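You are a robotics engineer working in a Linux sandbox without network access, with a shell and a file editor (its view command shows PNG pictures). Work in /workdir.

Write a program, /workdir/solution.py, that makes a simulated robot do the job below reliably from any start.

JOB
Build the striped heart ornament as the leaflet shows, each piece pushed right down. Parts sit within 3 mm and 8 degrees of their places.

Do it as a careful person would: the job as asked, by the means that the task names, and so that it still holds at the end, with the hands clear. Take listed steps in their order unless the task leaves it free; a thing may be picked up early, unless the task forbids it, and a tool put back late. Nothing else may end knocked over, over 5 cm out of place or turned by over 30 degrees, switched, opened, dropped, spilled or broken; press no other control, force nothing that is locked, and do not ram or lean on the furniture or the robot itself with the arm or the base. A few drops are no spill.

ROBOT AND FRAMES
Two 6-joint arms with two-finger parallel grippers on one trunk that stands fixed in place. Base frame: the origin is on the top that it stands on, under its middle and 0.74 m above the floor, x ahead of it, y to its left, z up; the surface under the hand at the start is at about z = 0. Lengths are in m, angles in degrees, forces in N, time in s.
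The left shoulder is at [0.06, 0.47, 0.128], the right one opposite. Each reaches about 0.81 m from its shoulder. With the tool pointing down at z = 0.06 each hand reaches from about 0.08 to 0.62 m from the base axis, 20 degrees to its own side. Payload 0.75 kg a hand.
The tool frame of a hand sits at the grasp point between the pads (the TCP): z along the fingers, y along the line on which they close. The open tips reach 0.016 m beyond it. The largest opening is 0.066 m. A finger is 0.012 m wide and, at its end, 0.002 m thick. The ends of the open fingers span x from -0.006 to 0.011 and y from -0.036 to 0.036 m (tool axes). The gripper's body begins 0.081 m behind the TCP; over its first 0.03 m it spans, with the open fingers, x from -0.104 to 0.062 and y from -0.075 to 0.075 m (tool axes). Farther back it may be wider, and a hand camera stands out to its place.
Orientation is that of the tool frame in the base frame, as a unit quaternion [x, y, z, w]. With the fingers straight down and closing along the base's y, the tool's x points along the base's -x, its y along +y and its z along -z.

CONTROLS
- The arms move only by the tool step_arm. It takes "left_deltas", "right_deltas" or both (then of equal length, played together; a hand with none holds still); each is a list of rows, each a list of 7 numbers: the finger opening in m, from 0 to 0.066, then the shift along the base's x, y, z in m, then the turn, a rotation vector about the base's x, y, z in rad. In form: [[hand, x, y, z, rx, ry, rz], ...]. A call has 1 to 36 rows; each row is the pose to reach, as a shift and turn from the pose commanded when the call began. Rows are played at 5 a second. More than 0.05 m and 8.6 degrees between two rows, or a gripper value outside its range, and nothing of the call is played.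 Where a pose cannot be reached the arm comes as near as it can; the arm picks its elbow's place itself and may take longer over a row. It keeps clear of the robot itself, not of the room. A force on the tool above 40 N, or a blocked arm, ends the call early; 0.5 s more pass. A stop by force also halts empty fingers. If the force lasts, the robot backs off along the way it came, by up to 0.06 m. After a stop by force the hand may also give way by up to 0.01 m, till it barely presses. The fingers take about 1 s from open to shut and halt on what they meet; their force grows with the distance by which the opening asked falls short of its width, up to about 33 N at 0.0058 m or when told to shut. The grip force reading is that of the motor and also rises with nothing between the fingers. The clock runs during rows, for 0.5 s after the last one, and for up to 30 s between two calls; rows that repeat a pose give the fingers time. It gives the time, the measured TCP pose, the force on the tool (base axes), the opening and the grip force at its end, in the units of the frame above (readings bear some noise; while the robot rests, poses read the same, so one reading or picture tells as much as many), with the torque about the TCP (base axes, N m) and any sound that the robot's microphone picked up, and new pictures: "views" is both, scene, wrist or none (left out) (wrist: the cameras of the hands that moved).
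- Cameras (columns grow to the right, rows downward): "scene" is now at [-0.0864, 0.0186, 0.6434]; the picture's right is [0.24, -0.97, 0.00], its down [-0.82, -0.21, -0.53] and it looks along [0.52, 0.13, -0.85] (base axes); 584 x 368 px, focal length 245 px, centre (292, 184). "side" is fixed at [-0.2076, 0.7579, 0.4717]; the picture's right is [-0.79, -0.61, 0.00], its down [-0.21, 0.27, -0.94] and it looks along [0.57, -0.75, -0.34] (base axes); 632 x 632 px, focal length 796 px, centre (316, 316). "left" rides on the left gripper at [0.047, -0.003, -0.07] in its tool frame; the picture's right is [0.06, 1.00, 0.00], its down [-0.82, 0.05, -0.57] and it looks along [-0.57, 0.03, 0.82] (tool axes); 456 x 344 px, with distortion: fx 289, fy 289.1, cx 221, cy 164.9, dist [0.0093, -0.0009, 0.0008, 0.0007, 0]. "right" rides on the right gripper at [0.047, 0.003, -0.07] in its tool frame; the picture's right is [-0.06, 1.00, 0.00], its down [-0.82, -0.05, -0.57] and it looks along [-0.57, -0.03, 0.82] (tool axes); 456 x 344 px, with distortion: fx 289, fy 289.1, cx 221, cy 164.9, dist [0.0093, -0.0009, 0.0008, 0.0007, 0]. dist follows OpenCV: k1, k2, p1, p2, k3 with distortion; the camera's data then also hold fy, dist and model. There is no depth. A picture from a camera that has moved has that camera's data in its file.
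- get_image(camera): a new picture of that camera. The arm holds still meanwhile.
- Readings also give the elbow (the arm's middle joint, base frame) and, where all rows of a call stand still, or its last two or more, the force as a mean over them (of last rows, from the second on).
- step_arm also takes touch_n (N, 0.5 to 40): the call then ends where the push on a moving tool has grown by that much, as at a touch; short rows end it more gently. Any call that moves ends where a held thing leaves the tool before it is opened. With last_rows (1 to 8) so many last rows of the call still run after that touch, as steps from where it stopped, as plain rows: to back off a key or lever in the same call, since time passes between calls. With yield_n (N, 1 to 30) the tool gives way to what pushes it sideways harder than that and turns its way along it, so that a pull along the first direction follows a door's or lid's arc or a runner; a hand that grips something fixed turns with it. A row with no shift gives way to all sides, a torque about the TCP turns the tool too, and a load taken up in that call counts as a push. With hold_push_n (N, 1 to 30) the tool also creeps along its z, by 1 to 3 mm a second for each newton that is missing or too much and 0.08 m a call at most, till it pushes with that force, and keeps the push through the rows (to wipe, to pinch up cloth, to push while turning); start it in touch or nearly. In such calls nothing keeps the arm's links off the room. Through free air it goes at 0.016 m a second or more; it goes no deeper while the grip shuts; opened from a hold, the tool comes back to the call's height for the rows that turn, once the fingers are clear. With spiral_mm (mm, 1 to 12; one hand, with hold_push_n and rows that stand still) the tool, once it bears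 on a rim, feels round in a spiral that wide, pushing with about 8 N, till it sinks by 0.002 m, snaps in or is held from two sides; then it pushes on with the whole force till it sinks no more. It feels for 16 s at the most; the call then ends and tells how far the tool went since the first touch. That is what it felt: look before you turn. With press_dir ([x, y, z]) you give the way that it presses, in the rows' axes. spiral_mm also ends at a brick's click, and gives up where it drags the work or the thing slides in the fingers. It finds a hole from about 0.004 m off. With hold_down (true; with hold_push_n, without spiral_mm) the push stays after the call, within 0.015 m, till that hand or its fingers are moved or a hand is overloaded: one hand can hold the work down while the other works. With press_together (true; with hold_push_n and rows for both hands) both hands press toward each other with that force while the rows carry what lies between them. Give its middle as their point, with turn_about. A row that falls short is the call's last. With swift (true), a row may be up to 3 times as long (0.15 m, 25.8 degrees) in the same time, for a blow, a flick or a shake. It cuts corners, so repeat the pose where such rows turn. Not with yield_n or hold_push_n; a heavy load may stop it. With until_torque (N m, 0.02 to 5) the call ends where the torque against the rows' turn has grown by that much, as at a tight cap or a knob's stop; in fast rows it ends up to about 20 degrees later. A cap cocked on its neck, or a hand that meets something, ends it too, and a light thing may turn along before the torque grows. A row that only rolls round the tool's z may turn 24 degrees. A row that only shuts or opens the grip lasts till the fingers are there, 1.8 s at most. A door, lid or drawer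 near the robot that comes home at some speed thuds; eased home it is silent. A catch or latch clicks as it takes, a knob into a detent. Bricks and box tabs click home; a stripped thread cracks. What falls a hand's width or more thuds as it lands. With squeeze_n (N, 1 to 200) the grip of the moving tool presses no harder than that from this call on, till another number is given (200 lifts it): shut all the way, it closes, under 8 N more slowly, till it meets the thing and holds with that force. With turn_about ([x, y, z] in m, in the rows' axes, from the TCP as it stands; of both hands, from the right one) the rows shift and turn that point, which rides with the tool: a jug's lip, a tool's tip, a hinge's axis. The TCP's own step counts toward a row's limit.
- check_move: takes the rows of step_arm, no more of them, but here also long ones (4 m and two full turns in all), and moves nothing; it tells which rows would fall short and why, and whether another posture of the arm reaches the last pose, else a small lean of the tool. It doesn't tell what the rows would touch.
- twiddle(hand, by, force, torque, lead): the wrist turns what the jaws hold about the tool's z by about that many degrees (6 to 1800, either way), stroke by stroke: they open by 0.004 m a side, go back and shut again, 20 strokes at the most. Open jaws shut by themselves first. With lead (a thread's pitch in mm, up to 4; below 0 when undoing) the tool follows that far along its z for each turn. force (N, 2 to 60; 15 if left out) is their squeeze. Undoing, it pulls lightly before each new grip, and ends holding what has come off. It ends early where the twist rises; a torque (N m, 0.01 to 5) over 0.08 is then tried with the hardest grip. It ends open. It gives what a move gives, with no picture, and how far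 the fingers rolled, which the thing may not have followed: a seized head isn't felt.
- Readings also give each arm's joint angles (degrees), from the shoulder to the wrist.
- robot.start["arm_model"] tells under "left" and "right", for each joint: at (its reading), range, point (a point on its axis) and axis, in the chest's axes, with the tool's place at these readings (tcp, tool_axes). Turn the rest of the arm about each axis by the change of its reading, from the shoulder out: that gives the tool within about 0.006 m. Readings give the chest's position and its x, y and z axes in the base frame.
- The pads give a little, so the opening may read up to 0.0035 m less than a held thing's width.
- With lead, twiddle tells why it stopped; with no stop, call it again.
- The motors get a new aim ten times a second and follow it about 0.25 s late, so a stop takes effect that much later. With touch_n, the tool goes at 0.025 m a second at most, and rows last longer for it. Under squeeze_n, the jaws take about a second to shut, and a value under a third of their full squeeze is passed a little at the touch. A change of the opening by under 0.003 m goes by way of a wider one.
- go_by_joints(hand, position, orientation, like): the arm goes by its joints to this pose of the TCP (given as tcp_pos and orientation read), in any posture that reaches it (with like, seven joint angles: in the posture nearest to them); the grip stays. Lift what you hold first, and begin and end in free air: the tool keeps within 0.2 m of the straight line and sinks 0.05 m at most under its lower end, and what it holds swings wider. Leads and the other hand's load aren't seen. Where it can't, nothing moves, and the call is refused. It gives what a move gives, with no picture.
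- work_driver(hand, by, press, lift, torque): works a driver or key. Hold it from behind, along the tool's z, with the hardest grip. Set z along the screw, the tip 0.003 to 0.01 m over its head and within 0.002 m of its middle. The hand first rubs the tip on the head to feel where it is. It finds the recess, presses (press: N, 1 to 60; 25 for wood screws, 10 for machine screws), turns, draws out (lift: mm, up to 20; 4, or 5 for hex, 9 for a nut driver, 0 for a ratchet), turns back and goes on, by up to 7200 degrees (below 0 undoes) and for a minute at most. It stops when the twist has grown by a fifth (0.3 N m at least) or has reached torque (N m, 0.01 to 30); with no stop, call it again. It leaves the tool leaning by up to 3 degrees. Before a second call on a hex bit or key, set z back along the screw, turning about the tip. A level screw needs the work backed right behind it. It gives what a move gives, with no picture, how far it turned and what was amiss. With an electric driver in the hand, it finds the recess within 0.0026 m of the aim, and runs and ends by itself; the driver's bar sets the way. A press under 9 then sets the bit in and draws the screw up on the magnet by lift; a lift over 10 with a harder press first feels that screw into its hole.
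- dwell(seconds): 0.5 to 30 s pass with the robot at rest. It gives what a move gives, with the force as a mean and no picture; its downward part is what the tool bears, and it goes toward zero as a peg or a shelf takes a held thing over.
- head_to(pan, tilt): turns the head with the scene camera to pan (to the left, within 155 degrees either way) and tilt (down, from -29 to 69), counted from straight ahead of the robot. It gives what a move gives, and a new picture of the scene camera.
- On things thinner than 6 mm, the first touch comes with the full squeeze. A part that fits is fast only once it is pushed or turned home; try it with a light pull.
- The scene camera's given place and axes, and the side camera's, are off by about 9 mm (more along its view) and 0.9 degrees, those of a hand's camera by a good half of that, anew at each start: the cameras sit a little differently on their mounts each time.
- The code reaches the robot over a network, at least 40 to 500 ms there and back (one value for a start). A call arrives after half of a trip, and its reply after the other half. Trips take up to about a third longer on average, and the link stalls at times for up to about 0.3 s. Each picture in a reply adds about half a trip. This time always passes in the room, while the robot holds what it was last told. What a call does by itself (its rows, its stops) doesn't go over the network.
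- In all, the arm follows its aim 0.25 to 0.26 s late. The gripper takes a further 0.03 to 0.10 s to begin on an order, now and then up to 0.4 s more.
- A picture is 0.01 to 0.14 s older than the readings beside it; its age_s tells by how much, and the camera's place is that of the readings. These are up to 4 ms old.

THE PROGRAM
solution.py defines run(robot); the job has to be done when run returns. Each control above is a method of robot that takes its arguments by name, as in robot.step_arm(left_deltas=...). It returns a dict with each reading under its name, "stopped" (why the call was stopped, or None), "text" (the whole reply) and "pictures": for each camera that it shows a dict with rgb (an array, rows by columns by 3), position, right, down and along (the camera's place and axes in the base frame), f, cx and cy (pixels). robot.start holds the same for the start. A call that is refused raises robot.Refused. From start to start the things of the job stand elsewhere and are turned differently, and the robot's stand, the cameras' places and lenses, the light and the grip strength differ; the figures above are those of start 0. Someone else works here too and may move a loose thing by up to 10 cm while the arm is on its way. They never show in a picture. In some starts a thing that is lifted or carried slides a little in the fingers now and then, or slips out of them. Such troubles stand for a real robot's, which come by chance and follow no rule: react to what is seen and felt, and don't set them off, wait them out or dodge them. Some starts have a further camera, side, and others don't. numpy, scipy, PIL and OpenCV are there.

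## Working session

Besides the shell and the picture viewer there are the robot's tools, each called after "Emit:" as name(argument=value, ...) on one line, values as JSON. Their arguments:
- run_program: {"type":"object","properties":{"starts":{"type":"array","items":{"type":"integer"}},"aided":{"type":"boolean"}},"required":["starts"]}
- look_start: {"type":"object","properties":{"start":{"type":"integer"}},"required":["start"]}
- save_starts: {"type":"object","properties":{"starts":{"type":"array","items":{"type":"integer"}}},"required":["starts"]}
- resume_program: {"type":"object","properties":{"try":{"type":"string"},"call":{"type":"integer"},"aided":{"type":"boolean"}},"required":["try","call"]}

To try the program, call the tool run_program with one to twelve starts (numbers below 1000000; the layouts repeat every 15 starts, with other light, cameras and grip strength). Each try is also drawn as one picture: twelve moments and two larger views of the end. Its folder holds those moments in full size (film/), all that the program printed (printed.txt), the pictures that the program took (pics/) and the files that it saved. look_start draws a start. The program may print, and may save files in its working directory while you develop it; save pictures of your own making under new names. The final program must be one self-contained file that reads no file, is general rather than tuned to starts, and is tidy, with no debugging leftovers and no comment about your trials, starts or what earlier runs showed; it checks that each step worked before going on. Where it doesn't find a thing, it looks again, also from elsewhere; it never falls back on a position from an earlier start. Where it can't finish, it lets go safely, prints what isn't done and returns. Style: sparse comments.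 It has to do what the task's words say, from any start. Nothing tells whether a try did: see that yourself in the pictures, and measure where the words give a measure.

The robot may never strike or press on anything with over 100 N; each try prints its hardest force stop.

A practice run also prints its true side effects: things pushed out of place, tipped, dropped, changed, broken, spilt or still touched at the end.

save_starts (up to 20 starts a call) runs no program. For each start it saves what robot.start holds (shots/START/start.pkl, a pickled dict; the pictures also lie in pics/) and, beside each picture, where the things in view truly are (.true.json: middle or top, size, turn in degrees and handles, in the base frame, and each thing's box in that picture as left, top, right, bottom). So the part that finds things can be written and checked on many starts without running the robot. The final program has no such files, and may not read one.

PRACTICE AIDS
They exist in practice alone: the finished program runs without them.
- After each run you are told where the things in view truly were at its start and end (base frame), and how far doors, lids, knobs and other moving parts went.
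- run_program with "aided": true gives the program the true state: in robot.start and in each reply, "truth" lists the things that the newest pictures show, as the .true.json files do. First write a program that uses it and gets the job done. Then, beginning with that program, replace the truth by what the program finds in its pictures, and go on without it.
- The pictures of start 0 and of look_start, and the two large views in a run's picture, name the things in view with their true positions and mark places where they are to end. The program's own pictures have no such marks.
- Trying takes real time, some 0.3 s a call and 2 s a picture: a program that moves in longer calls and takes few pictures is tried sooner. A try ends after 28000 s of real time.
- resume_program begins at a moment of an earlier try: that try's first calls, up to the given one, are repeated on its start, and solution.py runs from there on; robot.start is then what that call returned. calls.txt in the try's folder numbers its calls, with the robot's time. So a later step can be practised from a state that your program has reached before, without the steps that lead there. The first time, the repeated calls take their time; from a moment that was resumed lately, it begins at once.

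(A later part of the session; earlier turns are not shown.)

```bash
cd /workdir && cat src/g_pieces.py src/f_arms.py
```

```text
# ---------------------------------------------------------------- pieces and ways to hold them

Grip = namedtuple("Grip", "pose width")
Pick = namedtuple("Pick", "hand twin grip opening way")
Goal = namedtuple("Goal", "cost seat twin")
Meeting = namedtuple("Meeting", "place twin grip")
TILTS = (-45, -30, -15, 0, 10, 20, 30, 40, 50, 60)
PLAY = 0.02
LIFT = 0.028


class Piece(Thing):
    """A part of the ornament. It slides down over its support, or into it, by its stroke to a seat on the base."""

    def __init__(self, name, shape, colour, height, stroke, support, grips, places=(0,)):
        super().__init__(name, shape, colour)
        self.seats = [shift(x * MM, 0, height * MM) for x in places]
        self.stroke, self.support = stroke * MM, support
        self.seat = self.width = self.gripped = None
        self.lifts, self.detours, self.balked, self.accessible = 0, 0, False, False
        self.sole = np.array([0, 0, shape.foot(np.eye(4))])
        own = Obstacles(shape.at(np.eye(4)))
        self.grips = [grip for grip in grips if own.gap(hand_solids(grip.pose, grip.width + 9 * MM)) > 4 * MM]


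def grips(width, pads, faces=(0,), tilts=TILTS):
    """The wrist leans towards the piece's x by the tilt, with the camera on top."""
    return [Grip(turn("x", face) @ shift(x * MM, 0, z * MM) @ turn("y", 180 + tilt) @ inv(PAD), width * MM)
            for face in faces for x, z in pads for tilt in tilts]


def make_pieces(base):
    dowel = Piece("dowel", dowel_shape(), None, 74.5, 22, base,
                  grips(12, [(-2, 0), (-2, 45), (3.5, 0), (3.5, 45)], tilts=(50, 60, 72, 90, 108)))
    pieces = [dowel, Piece("spool", spool_shape(), None, 33, 139, dowel,
                           grips(32, [(-4, 12)], tilts=(0, 25, 48, 50, 52, 56, 70, 90)))]
    widths = (26, 70, 110, 142, 162, 168)
    for k, colour in enumerate(("purple", "blue", "white", "teal", "pink")):
        bottom, top = widths[k:k + 2]
        ways = grips(22, [(0, 2.5), (12, 2.5), (min(45, 0.28 * top), 2.5)])
        ways += grips(22, [(0, 1), (min(30, 0.4 * bottom), 1)], [180])
        ways += grips(23, [(min(x, 0.4 * bottom), 1.5) for x in (0, 12, 30)], [90, 270])
        pieces.append(Piece(f"{colour} slat", slat_shape(bottom, top, colour == "pink"), colour,
                            61.5 + 23 * k, 105 - 23 * k, dowel, ways))
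    ways = grips(22, [(0, 0), (12, 0), (22, -2)]) + grips(22, [(0, 6), (20, 8)], [180])
    ways += grips(40, [(0, 1.5)], [90, 270])
    return pieces + [Piece(f"{which} red lobe", lobe_shape(), "red", 185, 12, pieces[-1], ways, (-42, 42))
                     for which in ("first", "second")]


def free_seats(world, piece):
    taken = [other.seat for other in world.things if isinstance(other, Piece) and other.seat is not None]
    return [seat for seat in piece.seats if all(distance(seat, other) > MM for other in taken)]


def tightness(gap):
    return (max(0.018 - gap, 0) / 0.005) ** 2 + (max(0.008 - gap, 0) / MM) ** 2 if gap > 2.5 * MM else np.inf


def awkwardness(piece, grasp):
    """How badly a tool pose, in the frame of the upright piece, suits putting it in."""
    pad, tilt = (grasp @ PAD)[:3, 3], np.arctan2(grasp[2, 0], -grasp[2, 2]) / DEG
    if abs(grasp[2, 1]) > 0.2 or not 5 < tilt < 78 or norm(pad[:2]) > 0.027:
        return np.inf
    return (max(30 - tilt, 0) / 12) ** 2 + tilt / 40 + (norm(pad) / 0.018) ** 2


class Planner:
    """Finds ways to get one piece to its seat: at once, or by way of a free spot or of the other hand."""

    def __init__(self, world, piece, base, board, built=()):
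        self.world, self.piece, self.base, self.board = world, piece, base, board
        planned = [part for other in built for seat in other.seats for part in other.shape.at(base.pose @ seat)]
        self.rooms = {hand: Room(world, hand, [piece, *built], planned, other_parked=True) for hand in HANDS}
        self.bench = Obstacles([(FLOOR, shift(z=-BOARD_TOP))] + BOARD.at(board.pose))
        self.upright = [twin for twin in piece.shape.twins if twin[2, 2] > 0.5]
        self.seats = free_seats(world, piece)

    @cached_property
    def when_due(self):
        """The planner for the time when the earlier pieces are in."""
        earlier = self.world.things[:self.world.things.index(self.piece)]
        built = [other for other in earlier if isinstance(other, Piece) and other.seat is None]
        return Planner(self.world, self.piece, self.base, self.board, built) if built else self

    def goal(self, hand, grip, margin=3):
        room, best = self.rooms[hand], Goal(np.inf, None, None)
        awkward = awkwardness(self.piece, grip.pose)
        for seat, twin in itertools.product(self.seats, self.upright):
            down = self.base.pose @ seat @ twin @ grip.pose
            way = [shift(z=z) @ down for z in np.linspace(0, self.piece.stroke + 0.03, 4)]
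            if awkward < best.cost and all(room.reaches(T, margin) for T in way):
                q = joints_for(hand, down)
                cost = awkward + tightness(min(room.gap(T, grip.width + 0.03, low=True) for T in way))
                cost += (max(65 - q[2], 0) / 15) ** 2 + (max(35 - q[4], q[4] - 90, 0) / 15) ** 2
                best = min(best, Goal(cost, seat, twin), key=lambda goal: goal.cost)
        return best

    @cached_property
    def goal_costs(self):
        swings = [PAD @ turn("y", angle) @ inv(PAD) for angle in (-3, 3)]
        return {hand: [max(self.goal(hand, Grip(grip.pose @ swing, grip.width)).cost for swing in swings)
                       for grip in self.piece.grips] for hand in HANDS}

    def access(self, hand, grip, pose, lift=LIFT):
        """The cost of gripping the piece where it has this pose, the opening for it, and the shifts that lead away."""
        room, T, best = self.rooms[hand], pose @ grip.pose, (np.inf, None, None)
        if T[2, 2] > -0.3 or not room.reaches(T, 3):
            return best
        load, own = self.piece.shape.at(inv(grip.pose)), Obstacles(self.piece.shape.at(pose))
        resting = min(room.things.gap(self.piece.shape.at(pose)) - MM, 8 * MM)
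        outward = unit((pose - self.base.pose)[:3, 3] * [1, 1, 0])
        for opening, direction in itertools.product((PLAY, 0.6 * PLAY), ([0, 0, 1], -T[:3, 2], outward + [0, 0, 1])):
            extra, opening = 2 * (opening < PLAY), grip.width + opening
            if best[0] <= extra or self.bench.gap(hand_solids(T, opening)[:2]) < 0:
                continue
            way = [np.array([0, 0, lift]) + share * 0.08 * unit(np.array(direction)) for share in (0, 0.33, 0.67, 1)]
            cost = extra + tightness(room.gap(T, opening, low=True))
            for U in [shift(*step) @ T for step in way]:
                if cost < best[0]:
                    free = room.things.gap([(solid, U @ V) for solid, V in load]) > resting
                    cost = max(cost, extra + tightness(room.gap(U, opening, low=True))) if free else np.inf
            steps = np.r_[np.linspace(0, way[0], 4), np.linspace(way[0], way[-1], 9)]
            if cost < best[0] and all(own.gap(hand_solids(shift(*step) @ T, opening)) > 4 * MM for step in steps):
                best = cost, opening, (way[0], way[-1])
        return best

    def pick(self, lift=LIFT, pull=(0, 0, 0)):
        """The cost and plan of the best grip; the more often the piece was lifted in vain, the more they vary."""
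        options, pose = [], shift(*pull) @ self.piece.pose
        for hand, twin in itertools.product(HANDS, self.piece.shape.twins):
            for grip, goal_cost in zip(self.piece.grips, self.goal_costs[hand]):
                T = pose @ twin @ grip.pose
                if T[2, 2] < -0.3 and self.rooms[hand].reaches(T, 3):
                    upright = grip.pose[2, 2] < -0.4
                    detour = (8 if upright else 13) + (goal_cost == np.inf) + 5 * self.piece.detours
                    onward = min(goal_cost, detour + norm((grip.pose @ PAD)[:3, 3]) / 0.05)
                    onward += (max(60 - joints_for(hand, T)[2], 0) / 20) ** 2
                    onward += CHANCE.uniform(0, max(self.piece.lifts - 1, 0))
                    options.append((onward, not upright and goal_cost == np.inf, hand, twin, grip))
        best, least = None, np.inf
        for onward, handed_over, hand, twin, grip in sorted(options, key=lambda option: option[0]):
            if onward < least:
                cost, opening, way = self.access(hand, grip, pose @ twin, lift)
                if handed_over and cost + onward < least:
                    cost += self.meeting(hand, grip)[0]
                if cost + onward < least:
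                    best, least = Pick(hand, twin, grip, opening, way), cost + onward
        return least, best

    def pulls(self):
        """The shifts by which the piece can slide, and their costs: pulled crosswise, it may roll over."""
        shape, pose, things = self.piece.shape, self.piece.pose, self.rooms["left"].things
        for pull in np.r_[oval(0.05, 0.05, 0, 12), oval(0.09, 0.09, 0, 24)]:
            way = [shape.at(shift(*share * pull) @ pose) for share in np.linspace(0, 1, 7)]
            free = all(min(map(others.gap, way)) > min(others.gap(way[0]), 0) - 2 * MM for others in (things, self.bench))
            if free and not np.ptp(self.world.ground(pose[:3, 3] + [0 * pull, 1.2 * pull])):
                crosswise = norm(np.cross(unit(pose[:3, :3] @ shape.long_axis), unit(pull)))
                yield min(self.pick(pull=pull)[0], 60) / 3 + 8 * crosswise ** 2 + CHANCE.uniform(0, 2), pull

    def touches(self):
        """Tool poses with the fingertips on top of the piece, and their costs."""
        shape, pose = self.piece.shape, self.piece.pose
        skin = apply(pose, np.concatenate([solid.skin for solid in shape.solids]))
        for share, azimuth, tilt in itertools.product((0, -0.3, 0.3, -0.6, 0.6), range(0, 360, 15), (0, 20, 40)):
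            x, y, _ = apply(pose, share * shape.long_axis)
            top = shift(x, y, skin[norm(skin[:, :2] - [x, y], axis=1) < 0.012, 2].max())
            yield 12 * share ** 2 + tilt / 20, top @ turn("z", azimuth) @ turn("y", 180 + tilt) @ inv(TIP)

    def drag(self):
        """For a piece that cannot be gripped: how to set the fingertips on it, and the pull that frees it."""
        pulls, opening, up = list(self.pulls()), self.piece.grips[0].width - 0.011, np.array([0, 0, LIFT])
        best, least = None, np.inf
        for hand, (extra, T) in itertools.product(HANDS, self.touches()):
            way = up, up - 0.08 * T[:3, 2]
            for cost, pull in pulls if self.rooms[hand].gap(T, opening, low=True) > 3 * MM else ():
                if cost + extra < least:
                    steps = [step + share * pull for step in (0 * up, *way) for share in (0, 0.5, 1)]
                    cost += tightness(min(self.rooms[hand].gap(shift(*step) @ T, opening, low=True) for step in steps))
                if cost + extra < least:
                    plan = Pick(hand, np.eye(4), Grip(inv(self.piece.pose) @ T, opening), opening, way)
                    best, least = (plan, pull), cost + extra
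        return best

    def spot(self, hand, grip, rests):
        """A pose on the board in which to leave the piece for a better grip, and the way there."""
        shape, here = self.piece.shape, self.world.pose(self.piece)
        lying = [rest @ twin for rest in rests for twin in shape.twins if (rest @ twin @ grip.pose)[2, 2] < -0.3]
        if not lying:
            return None
        rest = min(lying, key=lambda T: (T @ grip.pose)[2, 2])
        onward = sorted(((cost, taker, other) for taker, costs in self.when_due.goal_costs.items()
                         for other, cost in zip(self.piece.grips, costs)), key=lambda option: option[0])
        grid = itertools.product(np.linspace(-0.3, 0.3, 16), np.linspace(-0.1, 0.1, 6), range(0, 360, 30))
        poses = [shift(x, y, BOARD_TOP - shape.foot(rest)) @ turn("z", angle) @ rest for x, y, angle in grid]
        poses = [self.board.pose @ T for T in poses if (np.abs(apply(T, shape.corners)[:, :2]) < [0.32, 0.14]).all()]
        best, least = None, np.inf
        for tried, T in enumerate(sorted(poses, key=lambda T: distance(T, here) + angle_between(T, here) * MM)):
            if least > 0.5 + tried / 150 and self.rooms[hand].things.gap(shape.at(T)) > 0.015:
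                cost, opening, way = self.access(hand, grip, shift(z=3 * MM) @ T)
                if cost < least and rest[2, 2] > 0.5:
                    further = min(least - cost, 20)
                    for (goal_cost, taker, other), twin in itertools.product(onward, self.upright):
                        extra = goal_cost - onward[0][0]
                        if extra < further:
                            further = min(further, extra + self.when_due.access(taker, other, T @ twin)[0])
                    cost += further + 0.1
                if cost < least:
                    best, least = (T, opening, way), cost
        return best

    def meeting(self, giver, grip):
        """The cost of handing the piece over, where to hold it for that, and the taker's grip."""
        taker, load = OTHER[giver], self.piece.shape.at(inv(grip.pose))
        giving = Obstacles([part for back, play in ((0, 0), (0, 0.012), (0.02, 0.012), (0.05, 0.012))
                            for part in hand_solids(grip.pose @ shift(z=-back), grip.width + play)])
        options = []
        for twin in self.piece.shape.twins:
            for other, goal_cost in zip(self.piece.grips, self.goal_costs[taker]):
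                if other.pose[2, 2] < -0.4 and other.pose[2, 0] > 0.3:
                    gap = min(giving.gap(hand_solids(twin @ other.pose @ shift(z=-back), other.width + play))
                              for back, play in ((0, 0), (0, PLAY), (0.025, PLAY)))
                    options.append((tightness(gap) + min(goal_cost, 7), twin, other))
        places = [shift(x, y, z) @ turn("z", yaw) @ turn("y", pitch) @ turn("x", roll)
                  for z in (0.16, 0.24, 0.34) for x, y in ((0.3, 0.12), (0.3, -0.12), (0.17, 0), (0.3, 0))
                  for pitch in (0, -30, 30) for yaw in (90, -90) for roll in range(0, 360, 30)]
        for cost, twin, other in sorted(options, key=lambda option: option[0])[:6]:
            for T in places if cost < np.inf else ():
                tools = {giver: T @ grip.pose, taker: T @ twin @ other.pose}
                ways = [(hand, U @ shift(z=-back)) for hand, U in tools.items() for back in (0, 0.07)]
                if (all(self.rooms[hand].reaches(U, 6) for hand, U in ways)
                        and all(self.rooms[hand].gap(U, WIDE) >= AMPLE for hand, U in ways)
                        and self.rooms[giver].gap(tools[giver], WIDE, load) >= AMPLE and arms_apart(tools)):
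                    return cost, Meeting(T, twin, other)
        return np.inf, None


def arms_apart(tools):
    limbs = {hand: limb_solids(hand, joints_for(hand, T)) for hand, T in tools.items()}
    return all(Obstacles(limbs[OTHER[hand]]).gap(limbs[hand] + hand_solids(T, WIDE)) >= AMPLE
               for hand, T in tools.items())
# ---------------------------------------------------------------- moving

class Arms:
    """Moves the tools to true poses. Each move starts from the reading, which makes up for the last one's lag."""

    def __init__(self, robot, world):
        self.robot, self.world = robot, world
        self.opening = {hand: WIDE for hand in HANDS}

    def held(self, hand):
        return next((thing for thing in self.world.known() if thing.hand == hand), None)

    def send(self, hand, poses, views="wrist"):
        origin = self.world.readings[hand].tool
        while poses:
            count = len(poses) if len(poses) <= 36 else 30
            batch, poses = poses[:count], poses[count:]
            rows = [[self.opening[hand], *(T - origin)[:3, 3].tolist(), *twist_of(T @ inv(origin))[3:].tolist()]
                    for T in batch]
            try:
                reply = self.robot.step_arm(**{hand + "_deltas": rows}, views="none" if poses else views)
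            except self.robot.Refused as refusal:
                raise Setback(f"a move was refused: {refusal}")
            pictures, origin, thing = self.world.take(reply), batch[-1], self.held(hand)
            if thing and self.world.readings[hand].opening < 0.6 * thing.width:
                self.world.lose(thing)
                thing.pose[2, 3] += self.world.ground(thing.pose[None, :3, 3])[0] - thing.shape.foot(thing.pose)
                raise Setback(f"the {thing.name} slipped out of the fingers")
            if reply["stopped"]:
                raise Setback(reply["stopped"])
            if angle_between(self.world.readings[hand].tool, origin) > 12:
                raise Setback(f"the {hand} arm has fallen short")
        return pictures

    def follow(self, hand, poses, views):
        return self.send(hand, [self.world.as_read(hand, T) for T in poses + poses[-1:]], views)

    def straight(self, hand, *goals, step=0.01, views="wrist"):
        poses = [self.world.tool(hand)]
        for goal in goals:
            start = poses[-1]
            count = int(max(distance(start, goal) / step, angle_between(start, goal) / 3)) + 1
            poses += [between(start, goal, k / count) for k in range(1, count + 1)]
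        return self.follow(hand, poses[1:], views)

    def rise(self, hand, height, views="wrist"):
        count = int(abs(height) / (0.008 if height > 0 else 0.003)) + 1
        heights = np.r_[np.arange(1, count + 1), count] * height / count
        return self.send(hand, [shift(z=z) @ self.world.readings[hand].tool for z in heights], views)

    def steer(self, hand, point, offsets):
        """Leads a point that rides with the tool; sideways by tipping the wrist, which has little friction."""
        tool, read = self.world.tool(hand), self.world.readings[hand].tool
        lever = point - apply(tool, np.array([0, 0, -WRIST]))
        wrist, poses = apply(read, np.array([0, 0, -WRIST])), []
        for x, y, z in offsets:
            tip = np.clip(np.array([-y, x, 0]) / lever[2], -1.2 * DEG, 1.2 * DEG)
            poses.append(shift(z=z - np.cross(tip, lever)[2]) @ nudge(np.r_[wrist, tip]) @ shift(*-wrist) @ read)
        return self.send(hand, poses)

    def bulk(self, hand):
        thing = self.held(hand)
        return max(self.opening[hand], self.world.readings[hand].opening), thing.shape.at(thing.pose) if thing else ()

    def back_out(self, hand):
        """Leaves a tight place straight up or, if the hand is empty and that is freer, straight back."""
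        room, start = Room(self.world, hand), self.world.tool(hand)
        directions = [np.array([0, 0, 1])] + [-start[:3, 2]] * (not self.held(hand))
        ways = [[shift(*length * way) @ start for length in np.linspace(0.01, 0.07, 7)] for way in directions]
        freest = max(ways, key=lambda way: sum(room.gap(T, *self.bulk(hand)) for T in way))
        self.straight(hand, freest[-1], views="none")

    def find_route(self, hand, goals, opening):
        room = Room(self.world, hand)
        goals = [goal for goal in goals if room.reaches(goal, -3)]
        for wanted in (AMPLE, AMPLE, AMPLE, 0.016, 0.01):
            start = self.world.tool(hand)
            if opening and not self.held(hand) and room.gap(start, WIDE) > 0.01:
                self.opening[hand] = float(opening)
            gap = room.posture_gap(joints_for(hand, start), *self.bulk(hand))
            for goal, (least, widening) in itertools.product(goals, ((MM, 0.1), (wanted, 0.03))):
                route = gap >= least and room.route(start, goal, *self.bulk(hand), widening, wanted)
                if route:
                    return route
            if gap < wanted:
                self.back_out(hand)
        raise Setback(f"the {hand} arm finds no clear way")

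    def travel(self, hand, *goals, views="wrist", opening=None):
        """Goes to the first of the goals that there is a way to."""
        route, poses = self.find_route(hand, goals, opening), []
        for a, b in zip(route, route[1:]):
            fine = [tool_at(hand, q) for q in np.linspace(a, b, 11)]
            rows = 10 * max(max(distance(A, B) / 0.03, angle_between(A, B) / 7) for A, B in zip(fine, fine[1:]))
            speeds = np.r_[0.3, 0.7, np.ones(max(0, int(rows) - 1)), 0.7, 0.3]
            poses += [tool_at(hand, a + (b - a) * share) for share in speeds.cumsum() / speeds.sum()]
        return self.follow(hand, poses, views)

    def park(self, hand):
        if distance(self.world.tool(hand), PARKED[hand]) > 0.05:
            self.travel(hand, PARKED[hand], views="none")

    def grip(self, hand, opening, views="none"):
        self.opening[hand] = float(min(opening, WIDE))
        return self.send(hand, [self.world.readings[hand].tool] * 3, views)

    def picture(self, camera):
        return self.world.take(self.robot.get_image(camera=camera))
```

```bash
cd /workdir && cat dev/log.py; for s in 115 110; do echo; echo == $s; tail -45 runs/031_start$s/log.txt | cut -c1-260; done
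```

```text
import os, pickle, time, traceback, functools, sys
np.set_printoptions(precision=1,suppress=True,linewidth=250)
class Rec:
    def __init__(s,robot): s.robot=robot;s.start=robot.start;s.Refused=robot.Refused;s.n=0;s.f=open('log.pkl','wb') if 'replay' not in type(robot).__dict__ and type(robot).__name__!='Fake' else None;s.note('start',{},robot.start)
    def note(s,n,kw,r):
        s.last=r
        if s.f: pickle.dump((n,kw,{**r,'pictures':{c:{k:v for k,v in p.items() if k!='rgb'} for c,p in r.get('pictures',{}).items()}}),s.f);s.f.flush()
        for t in r.get('truth') or []:
            if 'oval' in t['name']: s.base=t
        x=[l[:150] for l in r.get('text','').split('\n') if l and not l.startswith(('left_','right_','chest','head','clock')) and 'joints allow' not in l and n=='step_arm']
        if x: LOG('   !',x)
    def __getattr__(s,n):
        def f(**kw):
            if time.time()-DEV['t']>DEV.get('limit',4500) or DEV.get('sb',0)>14: raise RuntimeError('dev limit')
            r=getattr(s.robot,n)(**kw);s.n=s.robot.n if 'replay' in type(s.robot).__dict__ else s.n+1;s.note(n,kw,r);return r
        return f
DEV={}
def LOG(*a): print(DEV['r'].n if 'r' in DEV else 0,*a,file=DEV['f'],flush=True)
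def short(t): return {'first red lobe':'r1','second red lobe':'r2'}.get(t.name,t.name[:2])
def truth_of(t):
    b=DEV['b'];r=DEV['r'];B=b.base.pose
    if t.pose is None or B is None: return ''
    G=shift(0,0,.025)@turn('z',90*np.sign(B[1,0]))@inv(B);T=G@b.world.pose(t);p=T[:3,3]
    o=f"{short(t)}{p*1e3} lean{T[:2,2]/DEG} yaw{heading(T)%180-90:.1f}"
    k={'spool':'wooden'}.get(t.name,t.colour+' heart' if t.colour else t.name)
    c=[x for x in r.last.get('truth') or [] if k in x['name']]
    if c and 'base' in r.__dict__:
        o0=np.r_[r.base['centre'][:2],0];x=min(c,key=lambda x:norm(x['centre']-o0-p));q=x['centre']-o0-[0,0,.006*(t.colour=='pink')]
        o+=f" T{np.round(q*1e3).astype(int)} t{x['tilt']} y{x['yaw']%180-90:.0f}"
    return o
def brief(x):
    if isinstance(x,Thing): return short(x)
    if isinstance(x,(str,bool,np.bool_,Sighting)) or x is None: return str(x) if not isinstance(x,Sighting) else f'{x.count:.0f}:{100*x.share:.0f}/{100*x.worst:.0f}'
    if isinstance(x,(float,int)): return f'{x:.3f}'
    if isinstance(x,Grip): return f"{np.degrees(np.arcsin(-x.pose[0,2])):.0f}/{(x.pose@PAD)[:3,3]*1e3}"
    return ''
def trace(cls,name,after=False):
    g=getattr(cls,name)
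    @functools.wraps(g)
    def f(s,*a,**k):
        if not after: LOG('==',name,*filter(None,map(brief,a)),f't={time.time()-DEV["t"]:.0f}')
        r=g(s,*a,**k)
        if after or isinstance(r,(bool,np.bool_)): LOG('  ',name,*filter(None,map(brief,a)),'->',brief(r),*[truth_of(t) for t in a if isinstance(t,Piece)])
        return r
    setattr(cls,name,f)
for n in ('find','find_base','tour','review'): trace(Scout,n)
for n in ('grasp','drag_out','insert','enter','slide_home','set_down','hand_over','let_go','push_down','release','withdraw','inspect','recover'):
    if hasattr(Builder,n): trace(Builder,n)
trace(Arms,'back_out');trace(Scout,'match' if hasattr(Scout,'match') else 'identify',True);trace(World,'choose',True);trace(Builder,'press',True)
def _wrap():
    see,recal,send,init=World.see,World.recalibrate,Arms.send,Scout.__init__
    def see2(s,views,things=None,**k):
        r=see(s,views,things,**k)
        if not k:
            cur=[t for t in s.known() if t.hand] or [p for p in DEV['b'].pieces if p.seat is not None][-1:]+[p for p in DEV['b'].pieces if p.seat is None][:1]
            LOG('  see',''.join(v.camera[0] for v in views),' '.join(short(t)+brief(x) for t,x in r.items() if x.count>10 and (t in cur or x.share<.7)),'|',*[truth_of(t) for t in cur])
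        if 'hook' in DEV: DEV['hook'](s,views,r,k)
        return r
    def recal2(s,*a):
        r=recal(s,*a);LOG('recal',' '.join(short(t)+brief(x) for t,x in r.items()));return r
    def send2(s,hand,*a,**k):
        try: return send(s,hand,*a,**k)
        finally:
            t=s.held(hand)
            if t: LOG('    mv',truth_of(t),'F',np.array(DEV['r'].last[hand+'_force']).round(),'w',DEV['r'].last[hand+'_width'])
    chk=getattr(Scout,'check_stack',None)
    def chk2(s,r):
        if sys._getframe(1).f_code.co_name=='review': LOG('  see S',' '.join(short(t)+brief(x) for t,x in r.items() if t is s.base or x.share<.7))
        return chk(s,r)
    Scout.check_stack=chk2
    def init2(s,robot): DEV['b']=s;init(s,robot)
    World.see,World.recalibrate,Arms.send,Scout.__init__=see2,recal2,send2,init2
    Setback.__init__=lambda s,m:(LOG('SETBACK',m),DEV.update(sb=DEV.get('sb',0)+1),Exception.__init__(s,m))[1]
_wrap();_run=run
def run(robot):
    DEV.update(f=open('log.txt','w'),t=time.time());DEV['r']=Rec(robot)
    try: _run(DEV['r'])
    except Exception: LOG('CRASH',traceback.format_exc());print('CRASH')
    LOG('END',f't={time.time()-DEV["t"]:.0f} cpu={time.process_time():.0f}',*['\n   '+truth_of(p) for p in DEV['b'].pieces])

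== 115
410   see r r2104:100/100 | r2[  1.5 -41.9 209.6] lean[ 0.8 -1.5] yaw0.2
411     mv r2[  1.2 -42.3 209.7] lean[ 1.1 -1.4] yaw0.0 F [0. 0. 4.] w 0.0212
411   see r r2102:100/100 | r2[  1.  -42.2 209.7] lean[ 1.1 -1.5] yaw0.0
412     mv r2[ -0.1 -42.7 209.5] lean[ 1.6 -1.5] yaw0.0 F [-3. -2.  3.] w 0.0212
412   see r r2102:100/100 | r2[  0.  -42.8 209.4] lean[ 1.5 -1.6] yaw0.1
413     mv r2[ -0.2 -42.6 209.4] lean[ 1.5 -1.5] yaw0.1 F [-2. -4.  1.] w 0.0212
413   see r r2102:100/100 | r2[ -0.1 -42.7 209.4] lean[ 1.5 -1.6] yaw0.1
414     mv r2[ -0.  -42.3 209.4] lean[ 1.5 -1.7] yaw-0.0 F [2. 0. 5.] w 0.0212
414   see r r2101:100/100 | r2[ -0.  -42.4 209.4] lean[ 1.5 -1.8] yaw-0.1
414 == let_go r2 0.042 t=1755
418   see rs sp126:68/58 r2379:96/91 | r2[ -0.  -41.2 210.2] lean[-0.1  0.5] yaw-0.0
418 == inspect t=1763
421   see ll r2375:97/96 | r2[ -0.2 -41.6 210. ] lean[-0.3 -0.5] yaw0.0
424   see rr r2387:94/86 | r2[ -0.4 -41.2 210. ] lean[-0.3 -0.2] yaw0.0
426   see llrrs r2975:94/89 | r2[ -0.4 -41.2 210.1] lean[-0.3  0. ] yaw-0.0
426 == push_down r1 t=1799
426 == grasp r1 left 30/[0. 0. 0.] 0.042 t=1800
427   see l r1164:100/100 | r2[ -0.4 -41.2 210.1] lean[-0.3  0. ] yaw-0.0 r1[  0.6  44.1 210.3] lean[ 0.  -0.3] yaw-0.4
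428   see l r1162:100/100 r229:100/100 | r2[ -0.3 -41.2 210.1] lean[-0.3  0. ] yaw-0.0 r1[  0.5  44.2 210.2] lean[ 0.1 -0.2] yaw-0.4
429   see l r1161:100/100 r233:100/100 | r2[ -0.3 -41.2 210.1] lean[-0.2  0. ] yaw-0.0 r1[  0.5  44.3 210.3] lean[0.1 0. ] yaw-0.4
430   see l r1159:100/100 | r2[ -0.3 -41.3 210.1] lean[-0.2  0. ] yaw-0.0 r1[  0.5  44.2 210.4] lean[ 0.2 -0.1] yaw-0.4
433   see l r1102:100/100 | r1[ -0.3  43.7 210.5] lean[ 0.4 -1.1] yaw-0.5
434     mv r1[  0.1  43.1 210.6] lean[ 0.2 -0.9] yaw-0.4 F [ 7. -9.  6.] w 0.0212
435     mv r1[  0.1  43.6 210.2] lean[ 0.1 -0.6] yaw-0.3 F [ 3. -5.  6.] w 0.0212
436     mv r1[ -1.3  44.9 210.8] lean[ 0.4 -1. ] yaw-0.5 F [-3.  5. -1.] w 0.0212
436   see l r1103:100/100 | r1[ -1.3  44.6 210.9] lean[ 0.3 -1.6] yaw-0.5
436    press r1 0.198 -> True r1[ -1.3  44.6 210.9] lean[ 0.3 -1.6] yaw-0.5
436 == release r1 t=1834
437     mv r1[  0.3  42.5 212.8] lean[-0.1 -0.9] yaw-0.2 F [ 0. -1.  0.] w 0.0212
437   see l r1103:100/100 | r1[  0.4  42.4 212.8] lean[-0.1 -1.2] yaw-0.2
437 == let_go r1 0.042 t=1840
439 == inspect t=1844
441   see ll r2381:97/97 | r2[ -0.3 -41.7 209.9] lean[-0.4 -0.3] yaw-0.1
444   see rr r2379:95/89 | r2[ -0.3 -41.4 210.1] lean[-0.4 -0.2] yaw-0.0
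446   see llrrs r2977:95/89 | r2[ -0.3 -41.4 210.1] lean[-0.4 -0.1] yaw-0.1
446 END t=1875 cpu=222 
   do[ 0.2  0.5 99.5] lean[0.2 0.4] yaw-0.4 
   sp[ 0.3  0.  58.2] lean[0.6 0.2] yaw-0.4 
   pu[ 0.3  1.  87.1] lean[0.7 0.3] yaw-1.5 
   bl[  0.4   0.8 109.9] lean[-0.2  0.2] yaw-1.0 
   wh[  0.2   0.7 133.1] lean[1.1 0.1] yaw-0.9 
   te[  0.3   1.  156. ] lean[-0.3  0.2] yaw-0.8 
   pi[  0.    1.  179.2] lean[1.  0.2] yaw-0.7 
   r1[  1.   43.6 210.1] lean[-0.1 -0. ] yaw-0.4 
   r2[ -0.3 -41.4 210.1] lean[-0.4 -0.1] yaw-0.1

== 110
348   see l r298:100/100 | r2[  1.5 -42.9 222.1] lean[ 1.1 -1.2] yaw0.8
349     mv r2[  1.4 -42.8 222.1] lean[ 1.1 -1.2] yaw0.8 F [ 1. -1. -1.] w 0.0211
349   see l r298:100/100 | r2[  1.5 -42.8 222.2] lean[ 1.1 -1.1] yaw0.8
350     mv r2[  2.2 -43.4 220.8] lean[ 1.  -0.9] yaw0.7 F [ 6. -9.  5.] w 0.0211
351     mv r2[  2.7 -43.1 218.8] lean[ 1. -1.] yaw0.8 F [ 4. -6.  2.] w 0.0211
352     mv r2[  2.8 -43.  216.7] lean[ 0.9 -0.9] yaw0.8 F [ 3. -6.  4.] w 0.0211
353     mv r2[  2.4 -42.8 212.8] lean[ 0.9 -1. ] yaw0.7 F [ 4. -6.  3.] w 0.0211
353    press r2 0.215 -> False r2[  2.4 -42.8 212.8] lean[ 0.9 -1. ] yaw0.7
354   see l r291:100/100 | r2[  2.2 -42.8 212.9] lean[ 0.9 -1. ] yaw0.7
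354    enter r2 -> True r2[  2.2 -42.8 212.9] lean[ 0.9 -1. ] yaw0.7
354 == slide_home r2 t=1339
355     mv r2[  2.4 -43.2 211.5] lean[ 0.9 -0.9] yaw0.8 F [ 4. -7.  3.] w 0.0211
356     mv r2[  2.7 -44.2 210. ] lean[ 0.7 -0.5] yaw0.6 F [ 7. -8.  6.] w 0.0211
357     mv r2[  2.4 -43.6 209.9] lean[ 0.4 -0.2] yaw0.7 F [ 7. -9.  8.] w 0.0211
358     mv r2[  1.1 -42.3 210.5] lean[ 0.7 -0.5] yaw0.5 F [-1.  1. -1.] w 0.0211
358   see l r292:100/100 | r2[  1.  -42.6 210.5] lean[ 0.7 -0.4] yaw0.5
358    press r2 0.198 -> True r2[  1.  -42.6 210.5] lean[ 0.7 -0.4] yaw0.5
358    slide_home r2 -> True r2[  1.  -42.6 210.5] lean[ 0.7 -0.4] yaw0.5
358 == release r2 t=1360
359     mv r2[  0.4 -42.8 210.4] lean[ 0.8 -0.5] yaw0.6 F [ 0.  0. -1.] w 0.0211
359   see l r295:100/100 | r2[  0.5 -42.5 210.3] lean[ 0.8 -0.5] yaw0.6
360     mv r2[ -0.  -42.1 210.9] lean[ 0.9 -0.8] yaw1.0 F [-2.  2. -2.] w 0.0211
360   see l r294:100/100 | r2[  0.9 -42.  211. ] lean[ 1.  -0.7] yaw1.3
361     mv r2[ -0.6 -41.9 210.9] lean[ 1.5 -0.7] yaw1.3 F [-1.  1. -2.] w 0.0211
361   see l r293:100/100 | r2[  1.3 -41.3 211. ] lean[ 1.8 -0.6] yaw1.9
362     mv r2[  1.4 -41.  211.1] lean[ 1.8 -0.6] yaw1.9 F [ 2. -5.  2.] w 0.0211
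362   see l r292:100/100 | r2[  1.4 -41.1 211.2] lean[ 1.8 -0.5] yaw2.0
363     mv r2[ -0.2 -41.2 211.6] lean[ 2.7 -0.2] yaw1.8 F [ 4. -6.  4.] w 0.0211
363   see l r293:100/100 | r2[  1.6 -40.8 211.8] lean[ 2.9 -0. ] yaw2.4
363 == let_go r2 0.042 t=1395
367   see ls sp96:53/36 r2395:95/89 | r2[  0.3 -41.3 209.9] lean[-0.  -0.1] yaw0.4
367 == inspect t=1406
369   see ll r2403:93/88 | r2[  0.3 -41.9 210. ] lean[-0.2 -0.4] yaw0.3
372   see rr r2330:97/92 | r2[ -0.1 -41.5 210.3] lean[-0.1 -0.3] yaw0.2
374   see llrrs r2944:94/88 | r2[ -0.1 -41.4 210.3] lean[-0.1 -0.2] yaw0.1
374 END t=1445 cpu=119 
   do[ 0.3  0.2 99.5] lean[0.2 0.2] yaw0.3 
   sp[ 0.3 -0.4 58.3] lean[ 0.4 -0.2] yaw0.7 
   pu[ 0.3  0.3 87.6] lean[ 0.5 -0. ] yaw0.1 
   bl[  0.5   0.2 110.1] lean[ 0.3 -0. ] yaw0.1 
   wh[  0.4   0.  133.4] lean[1.1 0.1] yaw0.1 
   te[  0.4   0.3 156.3] lean[-0.6  0.1] yaw-0.2 
   pi[  0.1   1.  179.4] lean[0.7 0.1] yaw-0.5 
   r1[  0.5  43.5 210.4] lean[-0.2 -0. ] yaw-0.2 
   r2[ -0.1 -41.4 210.3] lean[-0.1 -0.2] yaw0.1
```

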